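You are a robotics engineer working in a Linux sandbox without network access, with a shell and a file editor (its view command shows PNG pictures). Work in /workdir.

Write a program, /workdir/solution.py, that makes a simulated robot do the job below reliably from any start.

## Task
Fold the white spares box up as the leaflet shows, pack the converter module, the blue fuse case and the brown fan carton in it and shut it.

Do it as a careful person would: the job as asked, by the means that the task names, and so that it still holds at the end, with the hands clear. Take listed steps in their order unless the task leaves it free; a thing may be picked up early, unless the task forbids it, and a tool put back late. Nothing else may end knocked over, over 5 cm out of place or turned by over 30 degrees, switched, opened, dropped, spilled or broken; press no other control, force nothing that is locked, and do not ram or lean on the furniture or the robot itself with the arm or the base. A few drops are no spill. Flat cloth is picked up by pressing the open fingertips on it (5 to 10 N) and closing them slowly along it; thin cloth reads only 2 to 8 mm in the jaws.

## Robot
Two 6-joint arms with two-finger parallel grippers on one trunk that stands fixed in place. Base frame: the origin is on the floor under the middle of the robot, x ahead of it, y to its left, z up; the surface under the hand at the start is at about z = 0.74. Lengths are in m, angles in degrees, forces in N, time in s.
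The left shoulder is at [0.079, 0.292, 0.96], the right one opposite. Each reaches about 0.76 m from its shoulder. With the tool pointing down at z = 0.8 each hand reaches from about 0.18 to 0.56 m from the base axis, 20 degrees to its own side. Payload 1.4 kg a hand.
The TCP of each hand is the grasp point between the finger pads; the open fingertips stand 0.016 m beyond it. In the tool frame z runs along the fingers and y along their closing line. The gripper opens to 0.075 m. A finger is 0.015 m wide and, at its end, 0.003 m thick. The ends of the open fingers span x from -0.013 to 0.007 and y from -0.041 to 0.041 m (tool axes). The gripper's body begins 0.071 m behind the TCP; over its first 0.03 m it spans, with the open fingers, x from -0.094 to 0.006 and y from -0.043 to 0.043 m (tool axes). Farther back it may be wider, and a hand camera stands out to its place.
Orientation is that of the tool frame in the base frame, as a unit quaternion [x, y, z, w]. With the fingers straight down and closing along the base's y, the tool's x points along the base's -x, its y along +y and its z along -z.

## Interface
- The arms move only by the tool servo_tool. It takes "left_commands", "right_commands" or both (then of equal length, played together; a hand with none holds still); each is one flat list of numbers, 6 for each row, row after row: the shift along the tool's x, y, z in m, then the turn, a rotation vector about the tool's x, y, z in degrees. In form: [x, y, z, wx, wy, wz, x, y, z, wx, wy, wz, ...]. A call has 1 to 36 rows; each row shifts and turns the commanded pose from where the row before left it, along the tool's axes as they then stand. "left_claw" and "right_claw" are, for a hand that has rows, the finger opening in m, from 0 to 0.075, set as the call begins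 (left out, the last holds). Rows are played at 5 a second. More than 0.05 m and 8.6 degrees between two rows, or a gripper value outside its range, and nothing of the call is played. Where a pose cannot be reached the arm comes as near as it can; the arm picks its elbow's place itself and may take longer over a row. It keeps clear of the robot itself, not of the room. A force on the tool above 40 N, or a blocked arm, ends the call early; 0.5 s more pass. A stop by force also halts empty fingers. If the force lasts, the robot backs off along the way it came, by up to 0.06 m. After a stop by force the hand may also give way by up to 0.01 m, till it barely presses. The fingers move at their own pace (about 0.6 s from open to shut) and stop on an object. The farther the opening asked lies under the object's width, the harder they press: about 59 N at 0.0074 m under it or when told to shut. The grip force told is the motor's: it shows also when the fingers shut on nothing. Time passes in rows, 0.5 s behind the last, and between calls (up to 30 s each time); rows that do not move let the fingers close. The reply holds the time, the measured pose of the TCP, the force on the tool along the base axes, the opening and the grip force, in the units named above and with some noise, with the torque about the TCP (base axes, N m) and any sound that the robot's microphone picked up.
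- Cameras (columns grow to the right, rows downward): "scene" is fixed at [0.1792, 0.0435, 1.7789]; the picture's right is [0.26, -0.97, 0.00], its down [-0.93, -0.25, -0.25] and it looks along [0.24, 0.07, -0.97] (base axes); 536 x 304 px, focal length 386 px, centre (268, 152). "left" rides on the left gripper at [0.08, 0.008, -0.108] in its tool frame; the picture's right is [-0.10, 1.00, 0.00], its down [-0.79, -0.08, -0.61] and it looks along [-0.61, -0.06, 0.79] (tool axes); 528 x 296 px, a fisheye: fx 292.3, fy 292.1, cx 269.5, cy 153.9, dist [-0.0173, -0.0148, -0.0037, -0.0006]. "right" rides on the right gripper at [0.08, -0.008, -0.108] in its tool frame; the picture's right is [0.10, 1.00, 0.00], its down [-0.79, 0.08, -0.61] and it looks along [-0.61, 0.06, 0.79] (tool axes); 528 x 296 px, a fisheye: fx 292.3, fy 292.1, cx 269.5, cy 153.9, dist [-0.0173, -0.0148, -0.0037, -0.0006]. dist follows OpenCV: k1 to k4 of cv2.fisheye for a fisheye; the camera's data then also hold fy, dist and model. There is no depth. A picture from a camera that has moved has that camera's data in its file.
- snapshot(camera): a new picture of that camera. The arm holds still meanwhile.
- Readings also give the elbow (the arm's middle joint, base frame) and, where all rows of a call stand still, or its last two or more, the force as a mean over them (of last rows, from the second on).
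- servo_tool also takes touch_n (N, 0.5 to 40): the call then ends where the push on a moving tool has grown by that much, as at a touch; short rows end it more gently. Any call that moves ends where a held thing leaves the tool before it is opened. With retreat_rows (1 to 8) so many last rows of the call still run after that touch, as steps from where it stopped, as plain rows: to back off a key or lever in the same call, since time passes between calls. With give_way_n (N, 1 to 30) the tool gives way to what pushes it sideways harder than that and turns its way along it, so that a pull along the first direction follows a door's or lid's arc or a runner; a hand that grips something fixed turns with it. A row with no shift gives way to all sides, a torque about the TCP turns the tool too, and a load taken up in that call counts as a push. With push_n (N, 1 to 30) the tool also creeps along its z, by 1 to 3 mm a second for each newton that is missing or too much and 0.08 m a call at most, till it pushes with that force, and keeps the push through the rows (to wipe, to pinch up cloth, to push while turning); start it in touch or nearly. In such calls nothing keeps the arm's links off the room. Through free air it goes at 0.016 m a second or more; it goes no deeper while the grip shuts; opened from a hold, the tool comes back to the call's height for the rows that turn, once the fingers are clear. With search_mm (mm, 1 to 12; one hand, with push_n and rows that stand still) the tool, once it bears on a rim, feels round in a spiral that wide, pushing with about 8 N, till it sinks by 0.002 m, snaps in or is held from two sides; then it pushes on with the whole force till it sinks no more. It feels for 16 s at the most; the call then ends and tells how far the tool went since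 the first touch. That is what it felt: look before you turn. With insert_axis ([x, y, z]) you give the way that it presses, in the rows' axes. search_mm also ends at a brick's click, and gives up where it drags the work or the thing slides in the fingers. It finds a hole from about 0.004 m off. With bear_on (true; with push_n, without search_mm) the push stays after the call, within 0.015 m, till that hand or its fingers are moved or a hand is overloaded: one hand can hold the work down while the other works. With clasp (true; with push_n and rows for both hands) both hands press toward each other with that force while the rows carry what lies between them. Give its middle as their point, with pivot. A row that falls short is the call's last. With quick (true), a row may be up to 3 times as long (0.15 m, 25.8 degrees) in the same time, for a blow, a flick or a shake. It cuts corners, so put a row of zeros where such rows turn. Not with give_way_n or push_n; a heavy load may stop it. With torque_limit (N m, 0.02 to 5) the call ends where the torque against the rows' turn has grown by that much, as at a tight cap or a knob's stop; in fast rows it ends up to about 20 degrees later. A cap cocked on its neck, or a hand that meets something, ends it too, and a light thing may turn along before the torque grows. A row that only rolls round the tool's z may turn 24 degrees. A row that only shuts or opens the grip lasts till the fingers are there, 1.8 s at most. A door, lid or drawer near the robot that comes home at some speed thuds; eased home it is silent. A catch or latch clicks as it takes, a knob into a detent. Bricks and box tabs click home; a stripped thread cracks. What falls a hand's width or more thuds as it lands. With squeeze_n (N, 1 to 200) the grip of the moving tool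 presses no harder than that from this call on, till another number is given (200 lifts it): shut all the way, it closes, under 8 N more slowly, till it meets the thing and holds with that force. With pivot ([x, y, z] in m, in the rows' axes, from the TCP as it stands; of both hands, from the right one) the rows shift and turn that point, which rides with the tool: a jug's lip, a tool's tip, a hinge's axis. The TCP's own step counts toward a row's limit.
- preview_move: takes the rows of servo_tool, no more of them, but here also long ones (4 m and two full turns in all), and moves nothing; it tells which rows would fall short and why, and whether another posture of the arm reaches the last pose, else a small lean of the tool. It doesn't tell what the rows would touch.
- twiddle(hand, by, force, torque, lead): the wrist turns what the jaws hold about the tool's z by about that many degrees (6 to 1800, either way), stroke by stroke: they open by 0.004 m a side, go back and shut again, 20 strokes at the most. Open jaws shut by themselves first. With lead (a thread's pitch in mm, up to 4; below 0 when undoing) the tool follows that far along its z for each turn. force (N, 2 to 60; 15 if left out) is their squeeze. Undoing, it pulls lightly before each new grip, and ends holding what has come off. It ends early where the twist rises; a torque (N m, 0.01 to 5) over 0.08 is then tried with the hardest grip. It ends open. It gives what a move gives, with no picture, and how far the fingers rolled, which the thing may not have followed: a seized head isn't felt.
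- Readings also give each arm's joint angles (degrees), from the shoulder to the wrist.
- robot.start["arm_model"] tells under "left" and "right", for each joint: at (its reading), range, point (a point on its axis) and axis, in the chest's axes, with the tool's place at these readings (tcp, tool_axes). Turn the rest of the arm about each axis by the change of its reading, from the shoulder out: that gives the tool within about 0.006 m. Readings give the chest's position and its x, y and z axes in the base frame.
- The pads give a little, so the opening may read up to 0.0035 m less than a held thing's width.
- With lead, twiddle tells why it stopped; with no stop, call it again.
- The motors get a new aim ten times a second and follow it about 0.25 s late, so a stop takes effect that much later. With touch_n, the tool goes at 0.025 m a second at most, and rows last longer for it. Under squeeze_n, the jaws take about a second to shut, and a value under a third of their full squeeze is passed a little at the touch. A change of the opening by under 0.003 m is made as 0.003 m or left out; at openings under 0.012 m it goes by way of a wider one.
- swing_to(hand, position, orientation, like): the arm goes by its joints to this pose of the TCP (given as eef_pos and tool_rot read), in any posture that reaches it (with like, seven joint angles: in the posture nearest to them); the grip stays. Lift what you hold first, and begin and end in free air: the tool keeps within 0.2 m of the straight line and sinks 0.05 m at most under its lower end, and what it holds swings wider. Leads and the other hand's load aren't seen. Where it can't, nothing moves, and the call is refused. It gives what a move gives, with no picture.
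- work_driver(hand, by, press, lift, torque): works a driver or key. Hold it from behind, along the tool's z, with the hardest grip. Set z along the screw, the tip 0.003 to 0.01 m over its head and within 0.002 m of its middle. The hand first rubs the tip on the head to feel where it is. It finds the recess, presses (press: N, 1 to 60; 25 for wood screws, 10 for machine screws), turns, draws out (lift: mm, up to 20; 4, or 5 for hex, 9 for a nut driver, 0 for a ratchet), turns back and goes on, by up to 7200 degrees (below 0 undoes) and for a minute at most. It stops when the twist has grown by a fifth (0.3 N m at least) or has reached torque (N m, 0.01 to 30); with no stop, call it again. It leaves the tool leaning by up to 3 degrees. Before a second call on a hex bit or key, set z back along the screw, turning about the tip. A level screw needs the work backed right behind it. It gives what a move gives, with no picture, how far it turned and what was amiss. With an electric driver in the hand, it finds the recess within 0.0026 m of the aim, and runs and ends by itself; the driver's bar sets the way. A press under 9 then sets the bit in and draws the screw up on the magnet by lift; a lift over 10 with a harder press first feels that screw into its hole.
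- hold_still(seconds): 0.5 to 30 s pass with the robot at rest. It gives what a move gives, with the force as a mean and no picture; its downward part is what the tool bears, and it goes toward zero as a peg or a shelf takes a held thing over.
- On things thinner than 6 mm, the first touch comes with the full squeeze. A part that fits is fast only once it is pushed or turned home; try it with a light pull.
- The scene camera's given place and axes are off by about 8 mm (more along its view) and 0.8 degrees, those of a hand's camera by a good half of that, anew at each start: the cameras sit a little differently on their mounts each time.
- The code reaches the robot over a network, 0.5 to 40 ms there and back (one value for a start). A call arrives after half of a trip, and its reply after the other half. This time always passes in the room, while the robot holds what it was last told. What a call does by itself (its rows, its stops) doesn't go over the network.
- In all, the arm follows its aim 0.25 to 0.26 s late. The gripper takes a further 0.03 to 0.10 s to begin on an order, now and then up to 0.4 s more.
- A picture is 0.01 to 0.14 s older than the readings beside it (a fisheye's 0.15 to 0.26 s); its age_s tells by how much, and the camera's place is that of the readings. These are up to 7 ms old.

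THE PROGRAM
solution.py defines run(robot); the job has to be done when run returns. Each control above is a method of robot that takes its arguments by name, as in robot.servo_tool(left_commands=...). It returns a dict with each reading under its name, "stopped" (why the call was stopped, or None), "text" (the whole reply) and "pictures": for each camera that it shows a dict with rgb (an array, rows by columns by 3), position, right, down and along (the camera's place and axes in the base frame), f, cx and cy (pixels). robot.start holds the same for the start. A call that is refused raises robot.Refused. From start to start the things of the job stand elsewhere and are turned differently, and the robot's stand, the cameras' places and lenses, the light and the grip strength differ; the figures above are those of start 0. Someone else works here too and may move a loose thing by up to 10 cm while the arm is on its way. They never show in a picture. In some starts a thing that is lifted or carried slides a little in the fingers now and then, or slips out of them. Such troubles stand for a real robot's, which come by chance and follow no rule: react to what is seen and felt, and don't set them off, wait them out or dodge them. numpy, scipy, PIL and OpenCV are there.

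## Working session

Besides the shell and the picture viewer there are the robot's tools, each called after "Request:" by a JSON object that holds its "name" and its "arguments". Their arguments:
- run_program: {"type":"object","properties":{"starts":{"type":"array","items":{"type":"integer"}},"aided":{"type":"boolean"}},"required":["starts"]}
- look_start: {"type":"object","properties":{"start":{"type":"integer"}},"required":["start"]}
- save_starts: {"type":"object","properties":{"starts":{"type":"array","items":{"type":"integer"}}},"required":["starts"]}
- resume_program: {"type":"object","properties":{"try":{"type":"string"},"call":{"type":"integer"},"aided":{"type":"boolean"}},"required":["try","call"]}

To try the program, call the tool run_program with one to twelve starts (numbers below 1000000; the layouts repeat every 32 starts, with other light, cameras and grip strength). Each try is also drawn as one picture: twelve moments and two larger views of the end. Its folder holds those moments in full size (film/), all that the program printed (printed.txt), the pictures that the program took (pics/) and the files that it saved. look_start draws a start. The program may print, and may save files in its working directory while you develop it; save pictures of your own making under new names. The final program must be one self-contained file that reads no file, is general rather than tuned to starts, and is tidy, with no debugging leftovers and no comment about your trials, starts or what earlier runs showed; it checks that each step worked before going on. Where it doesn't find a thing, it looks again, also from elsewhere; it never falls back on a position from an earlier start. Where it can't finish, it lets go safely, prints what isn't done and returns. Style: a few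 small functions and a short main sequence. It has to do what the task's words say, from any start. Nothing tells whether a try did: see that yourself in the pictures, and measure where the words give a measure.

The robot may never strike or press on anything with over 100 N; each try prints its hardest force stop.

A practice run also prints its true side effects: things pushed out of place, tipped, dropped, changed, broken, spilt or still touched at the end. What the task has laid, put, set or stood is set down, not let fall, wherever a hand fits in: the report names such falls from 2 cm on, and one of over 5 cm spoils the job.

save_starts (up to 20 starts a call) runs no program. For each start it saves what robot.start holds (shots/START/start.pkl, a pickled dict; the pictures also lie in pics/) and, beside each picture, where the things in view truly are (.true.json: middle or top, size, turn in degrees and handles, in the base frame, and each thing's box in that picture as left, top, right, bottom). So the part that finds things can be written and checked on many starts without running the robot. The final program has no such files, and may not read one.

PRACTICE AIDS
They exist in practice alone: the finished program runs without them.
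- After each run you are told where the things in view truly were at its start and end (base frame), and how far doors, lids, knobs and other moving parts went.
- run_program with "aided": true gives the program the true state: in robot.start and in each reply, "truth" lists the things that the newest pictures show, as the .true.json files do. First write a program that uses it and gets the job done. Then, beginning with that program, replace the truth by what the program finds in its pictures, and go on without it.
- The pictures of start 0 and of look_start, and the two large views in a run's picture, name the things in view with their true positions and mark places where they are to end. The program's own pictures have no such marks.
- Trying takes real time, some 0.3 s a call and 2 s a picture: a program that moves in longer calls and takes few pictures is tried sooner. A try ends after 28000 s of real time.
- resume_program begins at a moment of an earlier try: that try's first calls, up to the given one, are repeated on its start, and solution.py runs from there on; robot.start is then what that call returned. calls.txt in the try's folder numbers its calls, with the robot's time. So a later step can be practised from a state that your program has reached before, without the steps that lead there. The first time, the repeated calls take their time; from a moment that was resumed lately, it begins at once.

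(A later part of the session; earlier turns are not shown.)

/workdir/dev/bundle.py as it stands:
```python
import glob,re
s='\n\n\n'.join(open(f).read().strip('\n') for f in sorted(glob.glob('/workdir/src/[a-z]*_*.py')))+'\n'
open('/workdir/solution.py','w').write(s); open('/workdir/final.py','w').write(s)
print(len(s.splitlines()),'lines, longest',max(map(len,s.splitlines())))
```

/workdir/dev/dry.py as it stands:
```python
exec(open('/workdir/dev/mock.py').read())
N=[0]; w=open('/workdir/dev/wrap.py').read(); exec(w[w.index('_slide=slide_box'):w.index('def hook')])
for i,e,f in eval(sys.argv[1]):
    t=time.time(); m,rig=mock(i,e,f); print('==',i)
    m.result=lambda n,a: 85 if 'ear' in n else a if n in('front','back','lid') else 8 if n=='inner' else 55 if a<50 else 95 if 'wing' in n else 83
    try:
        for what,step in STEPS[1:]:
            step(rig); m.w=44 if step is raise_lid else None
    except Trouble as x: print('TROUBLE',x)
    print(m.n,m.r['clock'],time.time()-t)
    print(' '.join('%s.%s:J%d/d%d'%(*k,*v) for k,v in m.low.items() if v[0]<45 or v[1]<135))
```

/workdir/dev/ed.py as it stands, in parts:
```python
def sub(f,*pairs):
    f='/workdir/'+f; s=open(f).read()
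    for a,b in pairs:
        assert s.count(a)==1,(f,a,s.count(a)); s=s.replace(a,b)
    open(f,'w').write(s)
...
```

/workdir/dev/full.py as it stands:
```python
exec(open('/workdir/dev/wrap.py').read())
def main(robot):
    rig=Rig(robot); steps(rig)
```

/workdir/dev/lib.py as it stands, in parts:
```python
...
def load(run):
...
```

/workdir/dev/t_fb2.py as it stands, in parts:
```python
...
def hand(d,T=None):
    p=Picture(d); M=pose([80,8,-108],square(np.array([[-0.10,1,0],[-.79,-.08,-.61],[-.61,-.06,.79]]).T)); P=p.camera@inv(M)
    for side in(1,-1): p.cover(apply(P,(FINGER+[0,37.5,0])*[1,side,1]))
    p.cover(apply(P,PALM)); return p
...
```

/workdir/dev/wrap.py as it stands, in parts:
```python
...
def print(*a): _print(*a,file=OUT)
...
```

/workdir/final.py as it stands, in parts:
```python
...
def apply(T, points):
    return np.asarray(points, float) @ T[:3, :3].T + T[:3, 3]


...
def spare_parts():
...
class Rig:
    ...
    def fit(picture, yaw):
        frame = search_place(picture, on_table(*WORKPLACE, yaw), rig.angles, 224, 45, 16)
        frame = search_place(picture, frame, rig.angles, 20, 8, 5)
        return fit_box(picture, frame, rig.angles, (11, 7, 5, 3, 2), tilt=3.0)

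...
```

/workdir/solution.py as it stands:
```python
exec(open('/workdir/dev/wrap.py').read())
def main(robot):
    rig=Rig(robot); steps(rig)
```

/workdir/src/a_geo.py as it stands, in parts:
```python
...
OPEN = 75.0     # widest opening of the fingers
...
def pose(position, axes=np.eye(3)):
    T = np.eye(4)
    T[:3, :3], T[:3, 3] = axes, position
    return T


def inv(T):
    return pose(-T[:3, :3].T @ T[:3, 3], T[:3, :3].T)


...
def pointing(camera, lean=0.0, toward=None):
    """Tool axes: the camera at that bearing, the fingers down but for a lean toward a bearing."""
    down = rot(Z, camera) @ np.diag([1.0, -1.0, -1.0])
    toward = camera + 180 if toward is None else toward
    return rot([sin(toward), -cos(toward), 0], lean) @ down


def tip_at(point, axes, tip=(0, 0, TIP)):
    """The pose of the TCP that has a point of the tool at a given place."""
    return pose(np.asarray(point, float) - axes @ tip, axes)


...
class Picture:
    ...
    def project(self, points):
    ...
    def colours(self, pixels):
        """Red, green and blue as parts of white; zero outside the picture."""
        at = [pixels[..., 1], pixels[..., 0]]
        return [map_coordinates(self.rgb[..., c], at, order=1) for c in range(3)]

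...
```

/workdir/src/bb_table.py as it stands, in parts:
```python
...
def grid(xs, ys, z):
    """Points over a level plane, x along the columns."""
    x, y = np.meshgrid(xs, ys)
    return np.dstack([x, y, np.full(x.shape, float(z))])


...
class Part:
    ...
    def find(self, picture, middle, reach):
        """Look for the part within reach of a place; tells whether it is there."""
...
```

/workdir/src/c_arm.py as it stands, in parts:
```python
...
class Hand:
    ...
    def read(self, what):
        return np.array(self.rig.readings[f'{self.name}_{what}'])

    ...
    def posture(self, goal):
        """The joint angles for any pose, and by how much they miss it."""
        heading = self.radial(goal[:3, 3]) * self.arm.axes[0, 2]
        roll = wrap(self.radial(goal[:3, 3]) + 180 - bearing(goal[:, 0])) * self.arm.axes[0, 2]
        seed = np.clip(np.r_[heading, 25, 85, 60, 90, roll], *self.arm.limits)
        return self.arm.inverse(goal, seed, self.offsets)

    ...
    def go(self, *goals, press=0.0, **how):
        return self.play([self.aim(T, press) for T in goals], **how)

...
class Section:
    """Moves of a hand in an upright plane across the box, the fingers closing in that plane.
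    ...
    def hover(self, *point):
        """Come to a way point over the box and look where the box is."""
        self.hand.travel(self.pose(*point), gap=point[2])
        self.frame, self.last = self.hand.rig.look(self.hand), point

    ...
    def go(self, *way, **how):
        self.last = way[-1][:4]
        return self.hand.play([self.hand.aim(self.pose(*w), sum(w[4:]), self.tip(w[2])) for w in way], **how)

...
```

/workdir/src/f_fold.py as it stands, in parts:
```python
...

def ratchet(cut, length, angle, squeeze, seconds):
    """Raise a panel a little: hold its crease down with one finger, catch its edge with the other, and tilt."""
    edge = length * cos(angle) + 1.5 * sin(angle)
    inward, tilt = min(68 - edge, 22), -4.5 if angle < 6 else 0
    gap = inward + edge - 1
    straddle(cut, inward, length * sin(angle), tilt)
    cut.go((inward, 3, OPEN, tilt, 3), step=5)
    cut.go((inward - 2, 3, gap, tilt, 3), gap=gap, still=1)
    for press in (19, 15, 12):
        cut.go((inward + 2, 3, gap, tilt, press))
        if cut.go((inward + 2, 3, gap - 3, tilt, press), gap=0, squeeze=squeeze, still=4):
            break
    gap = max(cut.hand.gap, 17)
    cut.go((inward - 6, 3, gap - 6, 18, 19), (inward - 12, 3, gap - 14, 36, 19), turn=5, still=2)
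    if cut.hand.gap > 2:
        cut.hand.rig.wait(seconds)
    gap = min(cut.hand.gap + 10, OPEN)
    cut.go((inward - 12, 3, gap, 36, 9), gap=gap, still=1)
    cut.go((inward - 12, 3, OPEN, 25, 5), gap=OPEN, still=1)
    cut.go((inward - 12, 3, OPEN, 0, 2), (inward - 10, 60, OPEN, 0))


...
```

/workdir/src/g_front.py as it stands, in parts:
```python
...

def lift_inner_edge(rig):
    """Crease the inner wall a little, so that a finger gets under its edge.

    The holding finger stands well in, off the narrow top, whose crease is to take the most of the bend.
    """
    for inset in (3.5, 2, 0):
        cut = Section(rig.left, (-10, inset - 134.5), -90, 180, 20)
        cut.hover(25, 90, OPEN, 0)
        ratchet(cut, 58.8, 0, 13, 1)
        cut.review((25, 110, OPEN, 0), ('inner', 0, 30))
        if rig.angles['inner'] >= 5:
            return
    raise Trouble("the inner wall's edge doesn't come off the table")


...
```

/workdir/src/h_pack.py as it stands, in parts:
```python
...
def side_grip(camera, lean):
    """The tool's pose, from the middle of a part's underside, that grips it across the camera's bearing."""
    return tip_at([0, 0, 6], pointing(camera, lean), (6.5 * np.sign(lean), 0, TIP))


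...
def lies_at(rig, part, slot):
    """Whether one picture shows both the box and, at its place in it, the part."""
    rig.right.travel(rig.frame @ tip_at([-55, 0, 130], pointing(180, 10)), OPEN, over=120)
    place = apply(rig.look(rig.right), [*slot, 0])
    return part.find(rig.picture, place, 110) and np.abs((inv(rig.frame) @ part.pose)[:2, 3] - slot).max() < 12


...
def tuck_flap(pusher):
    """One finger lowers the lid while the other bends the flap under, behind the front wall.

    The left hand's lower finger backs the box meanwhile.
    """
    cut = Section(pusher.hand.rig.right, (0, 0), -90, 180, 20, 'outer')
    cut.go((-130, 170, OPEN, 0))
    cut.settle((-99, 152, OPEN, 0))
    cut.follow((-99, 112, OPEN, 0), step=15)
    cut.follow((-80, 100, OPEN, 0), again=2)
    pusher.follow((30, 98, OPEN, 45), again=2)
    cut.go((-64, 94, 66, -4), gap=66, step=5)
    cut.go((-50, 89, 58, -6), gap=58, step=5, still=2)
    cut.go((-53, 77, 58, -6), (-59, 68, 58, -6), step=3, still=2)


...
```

View /workdir/runs/119_start90/film.png

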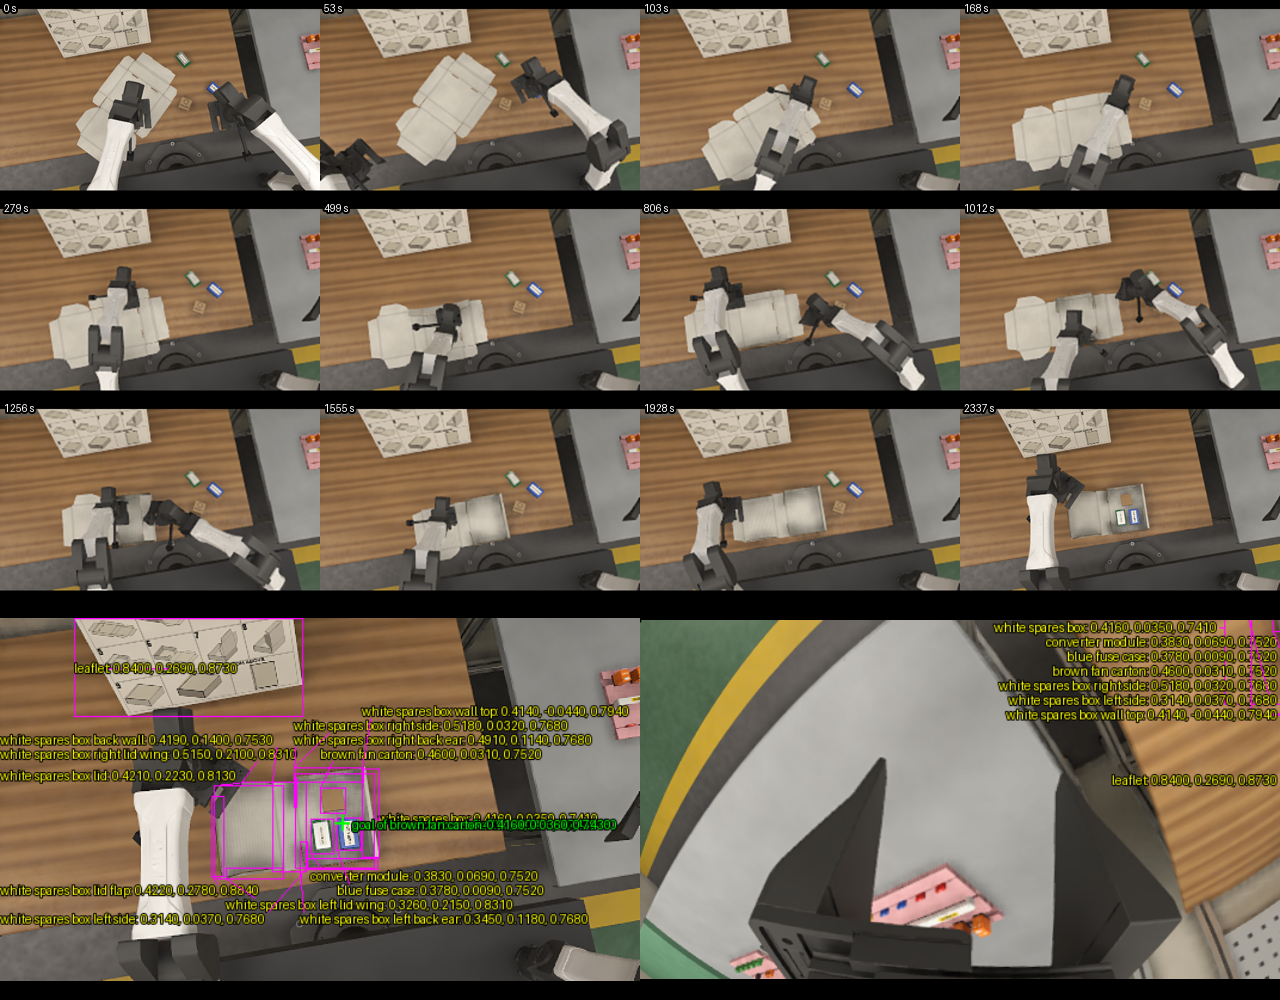

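```bash
cd /workdir; cat src/bb_table.py | sed -n 1,260p; grep -n "def look_for" -A30 src/e_move.py
```

```text
# ---------------------------------------------------------------- the table and the parts on it

def grid(xs, ys, z):
    """Points over a level plane, x along the columns."""
    x, y = np.meshgrid(xs, ys)
    return np.dstack([x, y, np.full(x.shape, float(z))])


class Table:
    """Where the table top is free, where its near edge lies and where the leaflet begins."""
    XS, YS = np.arange(100, 900, 5), np.arange(-600, 800, 5)

    def __init__(self, pictures, frame):
        cells = grid(self.XS, self.YS, TABLE)
        wood, card, seen = np.zeros((3, *cells.shape[:2]))
        for picture in pictures:
            pixels = picture.project(cells)
            r, g, b = picture.colours(pixels) * picture.shows(pixels)
            wood += (b < 0.64 * r) & (b > 0.25 * r) & (np.abs(g - 0.7 * r) < 0.11 * r) & (r > 0.3)
            card += (b > 0.75 * r) & (b > 0.5)
            seen += r > 0
        on_blank = np.any([depth_in(outline, apply(inv(frame), cells)) > -12 for _, outline in PANELS.values()], axis=0)
        bare = ~on_blank & (np.abs(cells[..., 1] - 200) < 400)
        lead = ((wood * bare).sum(0) / ((seen * bare).sum(0) + 1) - 0.5)[self.XS < 500]
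        self.edge = self.XS[lead.cumsum().argmin() + 1]
        top = ((wood > card) | on_blank) & (cells[..., 0] >= self.edge)
        labels = cv2.connectedComponents(cv2.morphologyEx(top.astype(np.uint8), cv2.MORPH_OPEN, np.ones((7, 7))))[1]
        top = (labels == labels[on_blank].max()).astype(np.uint8)
        top = cv2.morphologyEx(top, cv2.MORPH_CLOSE, np.ones((23, 23)), borderValue=0)
        self.inland = 5 * cv2.distanceTransform(top, cv2.DIST_L2, 3)
        leaflet = (card > wood) & ~on_blank & (cells[..., 0] > self.edge + 250) & (np.abs(cells[..., 1] - 300) < 300)
        leaflet = cv2.morphologyEx(leaflet.astype(np.uint8), cv2.MORPH_OPEN, np.ones((13, 9)))
        self.far = cells[leaflet > 0][:, 0].min(initial=900)

    def bears(self, point):
        """Whether a finger can be set on the table at a point."""
        inland = self.inland[np.abs(self.YS - point[1]).argmin(), np.abs(self.XS - point[0]).argmin()]
        return inland > 20 and self.edge + 20 < point[0] < self.far - 30


class Part:
    """One of the things to pack, known by the look of its top face."""

    def __init__(self, name, size, face, marks, colour):
        self.name, self.size, self.colour, self.pose = name, np.array(size), colour, None
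        self.reach, self.symmetry = np.array(face) / 2, 90 if size[0] == size[1] else 180
        canvas = np.ones((400, 400, 3), np.float32)
        for (x, y, length, width, ring), shade in marks:
            centre, half = np.array([200 + 4 * x, 200 + 4 * y], int), np.array([2 * length, 2 * width])
            if ring:
                cv2.circle(canvas, centre, int(half[0]), shade, 6 * ring)
            else:
                cv2.rectangle(canvas, centre - half, centre + half, shade, -1)
        self.canvas = np.log(cv2.GaussianBlur(canvas, (0, 0), 4))

    def template(self, step):
        """Points over the top face, and its colours there."""
        points = grid(*(np.arange(-(r // step), r // step + 1) * step for r in self.reach), self.size[2])
        pixels = (200 + 4 * points).astype(int)
        return points, self.canvas[pixels[..., 1], pixels[..., 0]]

    def find(self, picture, middle, reach):
        """Look for the part within reach of a place; tells whether it is there."""
        def seen(points):
            return np.log(np.dstack(picture.colours(picture.project(points))) + 0.05)

        def likeness(v):
            return cv2.matchTemplate(seen(apply(on_table(*v), points)), colours, cv2.TM_CCOEFF_NORMED)[0, 0]

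        points, colours = self.template(2)
        line = np.arange(-reach - 50, reach + 50, 2)
        area, best = grid(line, line, self.size[2]), (0, None)
        for yaw in range(0, 360, 12):
            places = apply(on_table(*middle[:2], yaw), area)
            there = seen(places)
            scores = cv2.matchTemplate(there, colours, cv2.TM_CCOEFF_NORMED)
            centres = tuple(slice(n // 2, n // 2 + m) for n, m in zip(points.shape, scores.shape))
            scores *= self.colour(*np.moveaxis(np.exp(there), 2, 0))[centres]
            k = np.unravel_index(scores.argmax(), scores.shape)
            best = max(best, (scores[k], [*places[centres][k][:2], yaw]), key=lambda b: b[0])
        if best[0] < 0.4:
            return False
        points, colours = self.template(1)
        fit = minimize(lambda v: -likeness(v), best[1], method='Nelder-Mead', options={
            'initial_simplex': best[1] + 4 * np.eye(4, 3, -1), 'xatol': 0.2, 'fatol': 0.01})
        if -fit.fun > 0.6:
            x, y, yaw = fit.x
            before = 0 if self.pose is None else place_of(self.pose)[2]
            self.pose = on_table(x, y, yaw - self.symmetry * round((yaw - before) / self.symmetry))
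        return -fit.fun > 0.6


def density(mask, size):
    """How much of a square round each cell is set."""
    return cv2.blur(mask.astype(np.float32), (size, size))


def spare_parts():
    white, ink = (1.0, 1.0, 1.05), (0.27, 0.22, 0.2)
    return [Part('converter module', (76, 44, 18), (62, 38),
                 [((0, 0, 70, 46, 0), (0.4, 0.45, 0.35)), ((0, 0, 58, 33, 0), (0.72, 0.72, 0.72)),
                  ((0, 0, 44, 16, 0), white), ((0, 0, 38, 4, 0), (0.75, 0.75, 0.75))],
                 lambda r, g, b: (density((g > 1.3 * r) & (g > 1.3 * b), 45) > 0.01) & (density(b > 0.8 * r, 13) > 0.8)),
            Part('blue fuse case', (70, 45, 19), (68, 43),
                 [((0, 0, 70, 45, 0), (0.18, 0.33, 0.78)), ((0, 0, 54, 22, 0), white),
                  ((0, 0, 48, 5, 0), (0.65, 0.65, 0.65))],
                 lambda r, g, b: density(b > 1.8 * r, 35) > 0.12),
            Part('brown fan carton', (50, 50, 18), (44, 44),
                 [((0, 0, 52, 52, 0), (0.82, 0.63, 0.41)), ((0, 9.5, 21, 21, 1), ink),
                  ((0, -12.25, 39, 6, 0), (0.55, 0.43, 0.3))],
                 lambda r, g, b: density((b < 0.75 * r) & (g < 0.9 * r) & (r > 0.25), 17) > 0.8)]
145:def look_for(rig, part):
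146-    """Find a part from near by; if it isn't where it was, search the table and the box for it."""
147-    def found(spot, around, distance, reach):
148-        hand = rig.hand_for(spot)
149-        beyond = spot + rot(Z, hand.radial(spot) + around) @ X * 40
150-        return hand.view(beyond, around, distance) and part.find(hand.photo(), spot, reach)
151-
152-    last = [] if part.pose is None else [part.pose[:3, 3]]
153-    for around, spot in itertools.product((0, 50, -50), [*last, *PART_SPOTS, rig.frame[:3, 3], FAR_SPOT]):
154-        if found(spot, around, 290, 260):
155-            if np.linalg.norm(part.pose[:3, 3] - spot) < 25 or found(part.pose[:3, 3], around, 270, 50):
156-                return
157-    raise Trouble(f'the {part.name} is not to be found')
158-
159-
160-def free_spot(rig, part, nearest, farthest):
161-    """A place near a part that is in easy reach, out of the box's way and apart from the other parts."""
162-    cells, here = grid(Table.XS, Table.YS, TABLE), part.pose[:3, 3]
163-    reach = rig.right.distance(cells)
164-    score = 3 * np.minimum(rig.table.inland, 55) - np.linalg.norm(cells - here, axis=2) / 8
165-    for other in rig.parts:
166-        if other is not part and other.pose is not None:
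167-            apart = np.linalg.norm(np.linspace(here, cells, 6)[1:] - other.pose[:3, 3], axis=3)
168-            score += np.minimum(apart.min(axis=0), 85) + np.minimum(apart[-1], 110)
169-    score[(reach > farthest) | (reach < nearest) | (cells[..., 0] < 290) | (cells[..., 1] > -120)] = -np.inf
170-    return cells.reshape(-1, 3)[score.argmax()]
171-
172-
173-def drag(rig, part, spot):
174-    """Press a finger on a part and draw it to a spot, or as far that way as the arm can."""
175-    here = part.pose[:3, 3]
```

```bash
cd /workdir; sed -n 1,264p src/c_arm.py | grep -v "^\s*$" | sed -n 1,215p; python - <<'E'
exec(open('/workdir/dev/lib.py').read())
for run,n in (('90',1096),('89',972)):
    L=pickle.load(open('runs/119_start%s/log.pkl'%run,'rb'))['log']
    for l in L:
        if n-1<=l['n']<=n:
            print(l.keys()); print({k:(v if k!='right_commands' else np.round(np.reshape(v,(-1,6)),3)) for k,v in l.get('args',l.get('kw',{})).items()}, l['r'].get('clock'), l['r'].get('right_grasp_force'), str(l['r'].get('text'))[:600])
E
```

```text
# ---------------------------------------------------------------- arms and hands
JOINTS = [0, 1, 3, 4, 5, 6]                            # of the seven readings, those that move
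STIFFNESS = np.array([80, 80, 80, 10, 10, 10]) * 17.45   # of the joints, N mm for each degree
MOST_GIVE = 105                                        # of the tool under a push, mm
MOST_TRIM = np.array([5, 5, 4, 20, 20, 8])
FINGERTIP = np.array([0, 0, TIP])
SEEN_TIPS = np.array([[7.2, -38.6, 12], [7.2, 38.6, 12]])   # ends of the open fingers as a camera sees them
FINGER = np.array([(7, 0, 14), (7, 2, 14), (-7, 0, 14), (7, 0, -58), (7, 22, -50), (-20, 32, -62),
                   (-55, 0, -40), (-55, 20, -45)])
PALM = np.array(list(itertools.product((7, -60), (-48, 48), (-66, -80))))
BULK = np.array([*itertools.product((-94, 6), (-43, 43), (-71, -101)),
                 *itertools.product((62, 100), (-25, 25), (-95, -128))])   # corners of gripper and camera
class Arm:
    """The kinematics of an arm."""
    def __init__(self, model, chest):
        self.home = np.array(model['at'])[JOINTS]
        self.limits = np.array(model['range'])[JOINTS].T
        self.points = apply(chest, 1000 * np.array(model['point'])[JOINTS])
        self.axes = unit(np.array(model['axis'])[JOINTS]) @ chest[:3, :3].T
        self.tool = chest @ pose(1000 * np.array(model['tcp']), square(np.transpose(model['tool_axes'])))
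    def chain(self, joints):
        """The pose of the TCP, and each joint's place and axis."""
        T, points, axes = np.eye(4), [], []
        for point, axis, angle in zip(self.points, self.axes, joints - self.home):
            points.append(apply(T, point))
            axes.append(T[:3, :3] @ axis)
            T = T @ turn_about(point, axis, angle)
        return T @ self.tool, np.array(points), np.array(axes)
    def forward(self, joints):
        return self.chain(joints)[0]
    def torques(self, joints, point, force):
        """What each joint gives to a force at a point of the tool."""
        T, points, axes = self.chain(joints)
        return np.cross(axes, apply(T, point) - points) @ force
    def inverse(self, goal, joints, offsets, lever=200):
        """The joint angles for a pose, found from the given ones, and by how much they miss it.
        A miss in orientation counts as the way that the end of the lever goes.
        """
        for _ in range(50):
            T, points, axes = self.chain(joints)
            error = np.r_[goal[:3, 3] - T[:3, 3], lever * cv2.Rodrigues(goal[:3, :3] @ T[:3, :3].T)[0].ravel()]
            J, miss = np.radians(np.hstack([np.cross(axes, T[:3, 3] - points), lever * axes])), np.linalg.norm(error)
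            for _ in range(2):
                step = np.linalg.solve(J @ J.T + (0.01 + miss / 12) * np.eye(6), J @ error)
                allowed = np.clip(joints + step, *(self.limits + offsets))
                J[(allowed == joints) & (step != 0)] = 0
            before, joints = joints, allowed
            if np.abs(joints - before).max() < 0.02:
                break
        return joints, miss
class Hand:
    """An arm with its gripper and camera. Poses are true ones; commands are in the terms of the readings."""
    def __init__(self, rig, name, start):
        self.rig, self.name = rig, name
        self.arm = Arm(start['arm_model'][name],
                       pose(1000 * np.array(start['chest position']), np.transpose(start['chest axes'])))
        self.offsets, self.trim = np.zeros((2, 6))
        self.command = self.reading
        self.mount = inv(self.reading) @ Picture(start['pictures'][name]).camera
        self.white, self.holding, self.adrift = None, False, False
    def read(self, what):
        return np.array(self.rig.readings[f'{self.name}_{what}'])
    @property
    def reading(self):
        return pose(1000 * self.read('eef_pos'), Rotation.from_quat(self.read('tool_rot')).as_matrix())
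    @property
    def joints(self):
        return self.read('joint angles')[JOINTS] + self.offsets
    @property
    def pose(self):
        return self.arm.forward(self.joints) @ inv(self.arm.forward(self.joints - self.offsets)) @ self.reading
    @property
    def gap(self):
        return 1000 * float(self.read('finger_gap'))
    @property
    def laden(self):
        return self.gap > 20 and self.read('grasp_force') > 8
    def radial(self, point):
        """The bearing of a point from the shoulder."""
        return bearing(point[:2] - self.arm.points[0, :2])
    def distance(self, points):
        """How far points lie from the shoulder, seen from above."""
        return np.linalg.norm((points - self.arm.points[0])[..., :2], axis=-1)
    def posture(self, goal):
        """The joint angles for any pose, and by how much they miss it."""
        heading = self.radial(goal[:3, 3]) * self.arm.axes[0, 2]
        roll = wrap(self.radial(goal[:3, 3]) + 180 - bearing(goal[:, 0])) * self.arm.axes[0, 2]
        seed = np.clip(np.r_[heading, 25, 85, 60, 90, roll], *self.arm.limits)
        return self.arm.inverse(goal, seed, self.offsets)
    def ease(self, poses):
        """How well the arm runs through these poses: above 0 if clear of joint limits, table and trunk."""
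        joints, scores = self.posture(poses[0])[0], [20]
        for T in poses:
            joints, miss = self.arm.inverse(T, joints, self.offsets)
            if miss > 1:
                return -miss
            bulk, wrist = np.vstack([apply(T, BULK), T[:3, 3]]), self.arm.chain(joints)[1][3:5]
            scores += [np.abs(self.arm.limits + self.offsets - joints).min() - 2, (joints[2] - self.offsets[2] - 14) / 1.8,
                       bulk[:-1, 2].min() - TABLE - 15, wrist[:, 2].min() - TABLE - 60,
                       off_trunk(bulk) - 35, off_trunk(wrist) - 70,
                       self.distance(bulk).min() - 110]
        return min(scores)
    def choose(self, options, poses_of):
        """The easiest of some options, the earlier ones preferred, or None if the arm can do none."""
        best, best_score = None, -np.inf
        for rank, option in enumerate(options):
            handicap = 8 * rank / len(options)
            if best_score >= 20 - handicap:
                break
            ease = self.ease(poses_of(option))
            if ease > 0 and ease - handicap > best_score:
                best, best_score = option, ease - handicap
        return best
    def lead(self, goal, force, point):
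        """How far the soft joints' commands must lead a pose for a point of the tool to push with a force."""
        joints = self.arm.inverse(goal, self.joints, self.offsets)[0]
        give = self.arm.torques(joints, point, force) / STIFFNESS
        return give / max(1, np.linalg.norm((self.arm.forward(joints + give) - goal)[:3, 3]) / MOST_GIVE)
    def aim(self, goal, press=0.0, point=FINGERTIP):
        """The command that brings the arm to a pose while a point of the tool presses down."""
        joints = self.arm.inverse(goal, self.joints, self.offsets)[0]
        return self.arm.forward(joints - self.offsets + self.trim + self.lead(goal, -press * Z, point))
    def play(self, commands, gap=None, squeeze=200, still=0, step=30, turn=7):
        """Run through commands in rows; tells whether the last was reached without a stop."""
        way = [self.command]
        for T in commands:
            move = to_vector(inv(way[-1]) @ T)
            count = int(max(np.linalg.norm(move[:3]) / step, np.linalg.norm(move[3:]) / turn)) + 1
            way += [way[-1] @ from_vector(move * (i + 1) / count) for i in range(count)]
        way += way[-1:] * still
        grip = {} if gap is None else {f'{self.name}_claw': float(np.clip(gap, 0, OPEN)) / 1000, 'squeeze_n': squeeze}
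        for first in range(0, len(way) - 1, 36):
            part = way[first:first + 37]
            rows = [to_vector(inv(a) @ b) * [1e-3, 1e-3, 1e-3, 1, 1, 1] for a, b in zip(part, part[1:])]
            self.command = part[-1]
            if not self.rig.act('servo_tool', **{f'{self.name}_commands': np.ravel(rows).tolist()}, **grip):
                return False
        return True
    def go(self, *goals, press=0.0, **how):
        return self.play([self.aim(T, press) for T in goals], **how)
    def learn(self, goal, gain=0.7):
        """Trim the joints' commands by what the arm lags behind a pose."""
        lag = self.arm.inverse(goal, self.joints, self.offsets)[0] - self.joints
        self.trim = np.clip(self.trim + gain * lag, -MOST_TRIM, MOST_TRIM)
    def settle(self, goal, within=1.5, **how):
        """Go to a pose in free air and make up for friction and sag."""
        self.go(goal, **how)
        for _ in range(4):
            if np.linalg.norm(apply(self.pose - goal, FINGERTIP)) > within:
                self.learn(goal)
                self.go(goal)
    def lift(self, height, **how):
        """Stop pressing and go straight up."""
        self.holding, self.trim = False, np.zeros(6)
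        self.go(self.pose, raised(self.pose, height), step=20, **how)
    def travel(self, goal, gap=None, over=None):
        """Go anywhere, by way of a height over the table: if none is given, one that clears the box."""
        def high(joints):
            T = self.arm.forward(joints)
            T = raised(T, max(0, TABLE + (over or self.rig.height() + 55) - T[2, 3]))
            joints, miss = self.arm.inverse(T, joints, self.offsets)
            return joints if miss < 1 else self.arm.inverse(T, joints, self.offsets, 40)[0]
        if self.holding:
            self.lift(30)
        self.trim = np.zeros(6)
        last = self.posture(goal)[0]
        for _ in range(3):
            start, end = high(self.joints), high(last)
            way = [*map(high, np.linspace(start, end, int(np.abs(end - start).max() / 12) + 2)), last]
            if self.play([self.arm.forward(j - self.offsets) for j in way], gap, still=2, step=45, turn=8):
                return self.realign()
            self.lift(40)
        raise Trouble(f"the {self.name} hand can't get to where it is needed")
    def realign(self):
        """A stop leaves the robot's own aim only roughly known; a move to an absolute pose sets it anew."""
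        if self.adrift:
            with contextlib.suppress(self.rig.robot.Refused):
                self.adrift = not self.rig.act(
                    'swing_to', hand=self.name, position=(self.command[:3, 3] / 1000).tolist(),
                    orientation=Rotation.from_matrix(self.command[:3, :3]).as_quat().tolist(),
                    like=self.read('joint angles').tolist())
                self.rig.wait(0.5)
    def park(self):
        """Draw the hand back to its own side."""
        side = np.sign(self.arm.points[0, 1])
        rest = pose([260, 460 * side, TABLE + 260], pointing(180 + 40 * side))
        if np.linalg.norm(self.pose[:3, 3] - rest[:3, 3]) > 50:
            self.travel(rest, OPEN)
    def view(self, target, around=0.0, distance=320.0):
        """Point the camera at a place from about that far, and from so far round from the arm's own side."""
        def at(option):
            further, lean, swing = option
            axes = pointing(self.radial(target) + 180 + around * swing, lean)
            return [tip_at(target, axes, apply(self.mount, [0, 0, distance + further]))]
        def clear(option):
            tcp = at(option)[0][:3, 3]
            return tcp[2] > TABLE + self.rig.height(tcp) + 40
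        option = self.choose([*filter(clear, itertools.product((0, 50, 110, 180), (0, -12, 12, 24), (1, 0.5)))], at)
        if option:
            self.travel(*at(option), None if self.laden else OPEN)
        return option is not None
    def photo(self):
        """A picture of the hand's camera, the gripper's own parts taken out of it."""
        data = self.rig.call('snapshot', camera=self.name)['pictures'][self.name]
        picture = Picture(data, self.pose @ self.mount, self.white, self.rig.table)
        for side in (1, -1):
            picture.cover(apply(self.pose, (FINGER + [0, self.gap / 2, 0]) * [1, side, 1]))
        picture.cover(apply(self.pose, PALM))
        return picture
    def press_on(self, grip, press, gap=0.0, lookout=None):
        """Set the fingers on the box in a pose given in its frame, and keep them pressed there."""
        self.travel(self.rig.frame @ (raised(grip, 85) if lookout is None else lookout), OPEN)
        on = self.rig.look(self) @ grip
        self.go(raised(on, 60))
        self.settle(raised(on, 10), gap=gap)
dict_keys(['n', 'tool', 'kw', 'r', 'poses', 'cmds', 'ang', 'box', 'frame', 'by'])
{} 2206.2 25.3 None
dict_keys(['n', 'tool', 'kw', 'r', 'poses', 'cmds', 'ang', 'box', 'frame', 'by'])
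{} 2209.2 0.1 None
dict_keys(['n', 'tool', 'kw', 'r', 'poses', 'cmds', 'ang', 'box', 'frame', 'by'])
{} 1980.9 24.1 None
dict_keys(['n', 'tool', 'kw', 'r', 'poses', 'cmds', 'ang', 'box', 'frame', 'by'])
{} 1985.3 0.1 None
```

```bash
cd /workdir; cp -r src v/src_119; python - <<'E'
exec(open('/workdir/dev/ed.py').read())
sub('src/f_fold.py',
('''def ratchet(cut, length, angle, squeeze, seconds):
    """Raise a panel a little: hold its crease down with one finger, catch its edge with the other, and tilt."""
    edge =''','''def catch_edge(cut, length, angle, squeeze):
    """Hold a panel's crease down with one finger and close the other on its edge; gives the first one's place."""
    edge ='''),
('''            break
    gap = max(cut.hand.gap, 17)
''','''            break
    return inward


def ratchet(cut, length, angle, squeeze, seconds):
    """Raise a panel a little: catch its edge and tilt the hand."""
    inward = catch_edge(cut, length, angle, squeeze)
    gap = max(cut.hand.gap, 17)
'''))
sub('src/g_front.py',
('''def lift_inner_edge(rig):
    """Crease the inner wall a little, so that a finger gets under its edge.

    The holding finger stands well in, off the narrow top, whose crease is to take the most of the bend.
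    """
    for inset in (3.5, 2, 0):
        cut = Section(rig.left, (-10, inset - 134.5), -90, 180, 20)
        cut.hover(25, 90, OPEN, 0)
        ratchet(cut, 58.8, 0, 13, 1)
''','''def over_top_crease(rig, inset):
    cut = Section(rig.left, (-10, inset - 134.5), -90, 180, 20)
    cut.hover(25, 90, OPEN, 0)
    return cut


def feel_inset(rig):
    """How much farther in the holding finger must stand to be off the narrow top, whose crease is to bend."""
    cut = over_top_crease(rig, 0)
    inward = catch_edge(cut, 58.8, 0, 13)
    span = cut.hand.gap
    cut.go((inward, 3, span + 4, 0, 3), gap=span + 4, still=1)
    cut.go((inward, 60, span + 4, 0))
    return np.clip(62 - span, -2, 7.5)


def lift_inner_edge(rig):
    """Crease the inner wall a little, so that a finger gets under its edge."""
    inset = feel_inset(rig)
    for less in (0, 1.5, 3.5, 7):
        cut = over_top_crease(rig, inset - less)
        ratchet(cut, 58.8, 0, 13, 1)
'''))
sub('src/h_pack.py',
("tip_at([0, 0, 6], pointing(camera, lean)","tip_at([0, 0, 4], pointing(camera, lean)"),
('''    return part.find(rig.picture, place, 110) and np.abs((inv(rig.frame) @ part.pose)[:2, 3] - slot).max() < 12
''','''    if part.find(rig.picture, place, 110):
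        return np.abs((inv(rig.frame) @ part.pose)[:2, 3] - slot).max() < 12
    return part.lies_face_down(rig.picture, place)
'''),
('''    The left hand's lower finger backs the box meanwhile.
''','''    The left hand's lower finger backs the box meanwhile. A flap that stops on the wall is bent farther.
'''),
('''    cut.go((-50, 89, 58, -6), gap=58, step=5, still=2)
    cut.go((-53, 77, 58, -6), (-59, 68, 58, -6), step=3, still=2)
''','''    highest = 0
    for farther in (0, 4, 7):
        gap, tilt = 58 - farther, -6 - farther / 2
        cut.go((farther - 50, 89, gap, tilt), gap=gap, step=5, still=2)
        highest = max(highest, cut.hand.pose[2, 3])
        cut.go((farther - 53, 77, gap, tilt), (farther - 59, 68, gap, tilt), step=3, still=2)
        if highest - cut.hand.pose[2, 3] > 12:
            return
'''))
sub('src/bb_table.py',
('''        return -fit.fun > 0.6

''','''        return -fit.fun > 0.6

    def lies_face_down(self, picture, middle):
        """Whether the part's own colour shows at a place on the box's white floor."""
        line = np.arange(-60, 61, 2)
        there = picture.colours(picture.project(grid(line, line, self.size[2]) + middle))
        return self.colour(*(channel + 0.05 for channel in there))[20:41, 20:41].any()

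'''))
sub('src/c_arm.py',
("gap, still=2, step=45, turn=8):","gap, still=2, step=step, turn=8):"),
("        last = self.posture(goal)[0]\n","        last, step = self.posture(goal)[0], 25 if self.laden else 45\n"))
E
python dev/bundle.py; cp solution.py v/bundle_120.py
python - <<'E'
exec(open('/workdir/dev/lib.py').read())
import inspect
print([k for k in globals() if not k.startswith('_')][-25:])
L=pickle.load(open('runs/119_start90/log.pkl','rb'))['log']
print([(l['n'],l['by'][-3:]) for l in L if l['tool']=='snapshot' and l['n']>1040 and any(f.startswith('lies_at') for f in l['by'])])
E
cat dev/lib.py | head -60; grep -n "class Picture" -A45 src/a_geo.py
```

```text
1775 lines, longest 123
['holds', 'pick_up', 'put_in', 'lies_at', 'pack', 'pack_parts', 'raise_lid', 'swing_lid_over', 'tuck_flap', 'press_lid', 'sign_lies_level', 'lid_is_shut', 'shut_lid', 'let_go', 'STEPS', 'run', 'KEY', 'ABB', 'SHORT', 'draw', 'sheet', 'shot_truth', 'tframe', 'load', 'inspect']
[(1063, ['lies_at', 'look', 'photo']), (1085, ['lies_at', 'look', 'photo']), (1104, ['lies_at', 'look', 'photo'])]
import glob,pickle,time,json,sys,os
SRC=os.environ.get('SRC','/workdir/src')
exec(compile(''.join(open(f).read() for f in sorted(glob.glob(SRC+'/[a-z]*_*.py'))),'ALL','exec'))
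np.set_printoptions(precision=1,suppress=True,linewidth=220)
KEY=dict(zip('fw wt iw bw lid fl sR efR ebR wR sL efL ebL wL'.split(),NAMES[1:])); ABB={v:k for k,v in KEY.items()}
SHORT={'white spares box left side':'sL','white spares box right side':'sR','white spares box left front ear':'efL','white spares box right front ear':'efR',
'white spares box left back ear':'ebL','white spares box right back ear':'ebR','white spares box front wall':'fw','white spares box wall top':'wt','white spares box inner wall':'iw',
'white spares box back wall':'bw','white spares box lid':'lid','white spares box left lid wing':'wL','white spares box right lid wing':'wR','white spares box lid flap':'fl','white spares box':'box'}
def draw(p,frame,angles,tag=''):
    im=p.data['rgb'][:,:,::-1].copy(); im[p.free==0]+=np.uint8([40,0,0])*(im[p.free==0]<200); e=Edges(p,frame,angles); f,seen,n,br=e.find(p,frame,angles,2.5)
    for u,k in zip(p.project(e.points(frame,angles)),f): cv2.circle(im,(int(u[0]*16),int(u[1]*16)),16,(255,0,0) if k else (0,0,255),-1,cv2.LINE_AA,4)
    cv2.putText(im,tag,(4,14),0,.5,(0,255,0),1); return im
def sheet(ims,c=3,f='/workdir/v/m.png',size=(528,296)):
    ims=[cv2.resize(i,size) if size else i for i in ims]
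    while len(ims)%c: ims.append(ims[0]*0)
    cv2.imwrite(f,np.vstack([np.hstack(ims[i:i+c]) for i in range(0,len(ims),c)]))
def shot_truth(i):
    T={}
    for f in glob.glob('/workdir/shots/%d/pics/*.true.json'%i):
        d=json.load(open(f)); d=d if isinstance(d,list) else d.get('things',d)
        for t in d: T[SHORT.get(t['name'],t['name'])]=t
    return T
def tframe(t): return on_table(t['centre'][0]*1000,t['centre'][1]*1000,t['yaw'])
def load(run):
    L=pickle.load(open(glob.glob('/workdir/runs/%s*/log.pkl'%run)[0],'rb'))
    for p in L['pics']:
        p['data']['rgb']=cv2.imdecode(p['data']['rgb'],1); p['pic']=Picture(p['data'],p['camera'],p.get('white'))
        if p['pose'] is not None:
            gap=1000*[l for l in L['log'] if l['n']<=p['n'] and 'clock' in l['r']][-1]['r'][p['cam']+'_finger_gap'] if 'gap' not in p else p['gap']
            for side in(1,-1): p['pic'].cover(apply(p['pose'],(FINGER+[0,gap/2,0])*[1,side,1]))
            p['pic'].cover(apply(p['pose'],PALM))
    return L
112:class Picture:
113-    """A picture with the pose and the lens of its camera."""
114-
115-    def __init__(self, data, camera=None, white=None, table=None):
116-        self.data = data
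117-        self.far = table.far if table else 9999.0   # beyond it, the white leaflet may be the background
118-        axes = np.column_stack([data['right'], data['down'], data['along']])
119-        given = pose(np.array(data['position']) * 1000, square(axes))
120-        self.camera = given if camera is None else camera
121-        self.focal = np.array([data['f'], data.get('fy', data['f'])])
122-        self.centre = np.array([data['cx'], data['cy']])
123-        rgb = data['rgb'].astype(np.float32) + 1
124-        lowest = rgb.min(axis=2)
125-        self.white = np.median(rgb[lowest >= np.percentile(lowest, 96)], axis=0) if white is None else white
126-        self.rgb = rgb / self.white
127-        self.free = np.zeros(rgb.shape[:2], np.uint8)
128-        self.free[8:-8, 8:-8] = 1
129-
130-    def cover(self, corners):
131-        """Take what a convex body hides out of the free part of the picture."""
132-        a, b = np.array(list(itertools.combinations(corners, 2))).transpose(1, 0, 2)
133-        hull = cv2.convexHull(self.project(np.linspace(a, b, 6)).reshape(-1, 2).astype(np.int32))
134-        cv2.fillConvexPoly(self.free, hull, 0)
135-        cv2.polylines(self.free, [hull], True, 0, 5)
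136-
137-    def shows(self, pixels):
138-        return map_coordinates(self.free, [pixels[..., 1], pixels[..., 0]], order=0) > 0
139-
140-    def project(self, points):
141-        P = apply(inv(self.camera), points)
142-        if self.data.get('model') == 'fisheye':
143-            r = np.hypot(P[..., 0], P[..., 1]) + 1e-9
144-            t = np.minimum(np.arctan2(r, P[..., 2]), 1.45)
145-            scale = t * np.polyval([*self.data['dist'][::-1], 1], t * t) / r
146-        else:
147-            scale = 1 / np.maximum(P[..., 2], 1.0)
148-        return P[..., :2] * scale[..., None] * self.focal + self.centre
149-
150-    def colours(self, pixels):
151-        """Red, green and blue as parts of white; zero outside the picture."""
152-        at = [pixels[..., 1], pixels[..., 0]]
153-        return [map_coordinates(self.rgb[..., c], at, order=1) for c in range(3)]
154-
155-    def kinds(self, blur):
156-        """A map of the picture: 1 on white card, -1 on wood, 0 on anything else."""
157-        r, _, b = np.moveaxis(self.rgb, 2, 0)
```

```bash
cd /workdir; timeout 250 python dev/dry.py '[(15,378,765)]' | grep -v "^0 " | tail -20
```

```text
== 15
509 1340.9000000000017 6.5551979541778564
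straddle.l:J39/d453 catch_edge.l:J40/d453 ratchet.l:J42/d461 fold_ear.l:J28/d175 pinch_home.r:J35/d139 press_roll.l:J57/d8 carry_box.l:J60/d3
```

```bash
cd /workdir; python - <<'E'
exec(open('/workdir/dev/lib.py').read())
parts=spare_parts()
for run in ['119_start%d'%k for k in (85,86,87,88,89,90,91,92,93,95)]+['117_start%d'%k for k in (69,73,76,77,78)]:
    L=load(run); ns=[l for l in L['log'] if l['tool']=='snapshot' and any(f.startswith('lies_at') for f in l['by'])]
    o=[]
    for l in ns:
        p=[p for p in L['pics'] if p['n']==l['n']]
        if not p: continue
        fr=[x for x in L['log'] if x['n']>l['n']][0]['frame']
        o.append(''.join('%d'%part.lies_face_down(p[0]['pic'],apply(fr,[*s,0])) for part,s in zip(parts,SLOTS)))
    print(run,o)
E
```

```text
119_start85 ['100', '110', '111']
119_start86 ['100', '110', '111']
119_start87 ['100', '110', '111']
119_start88 ['100', '110', '111']
119_start89 ['100', '110', '111']
119_start90 ['100', '110', '111']
119_start91 ['100', '110', '111']
119_start92 ['100', '110', '111']
119_start93 ['100', '110', '111']
119_start95 ['100', '110', '111']
117_start69 ['100', '110', '111']
117_start73 ['100', '110', '111']
117_start76 ['100', '110', '111']
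117_start77 ['100', '110', '111']
117_start78 ['100', '110', '111']
```

```bash
cd /workdir; cp dev/full.py solution.py
```

```text
(no output)
```

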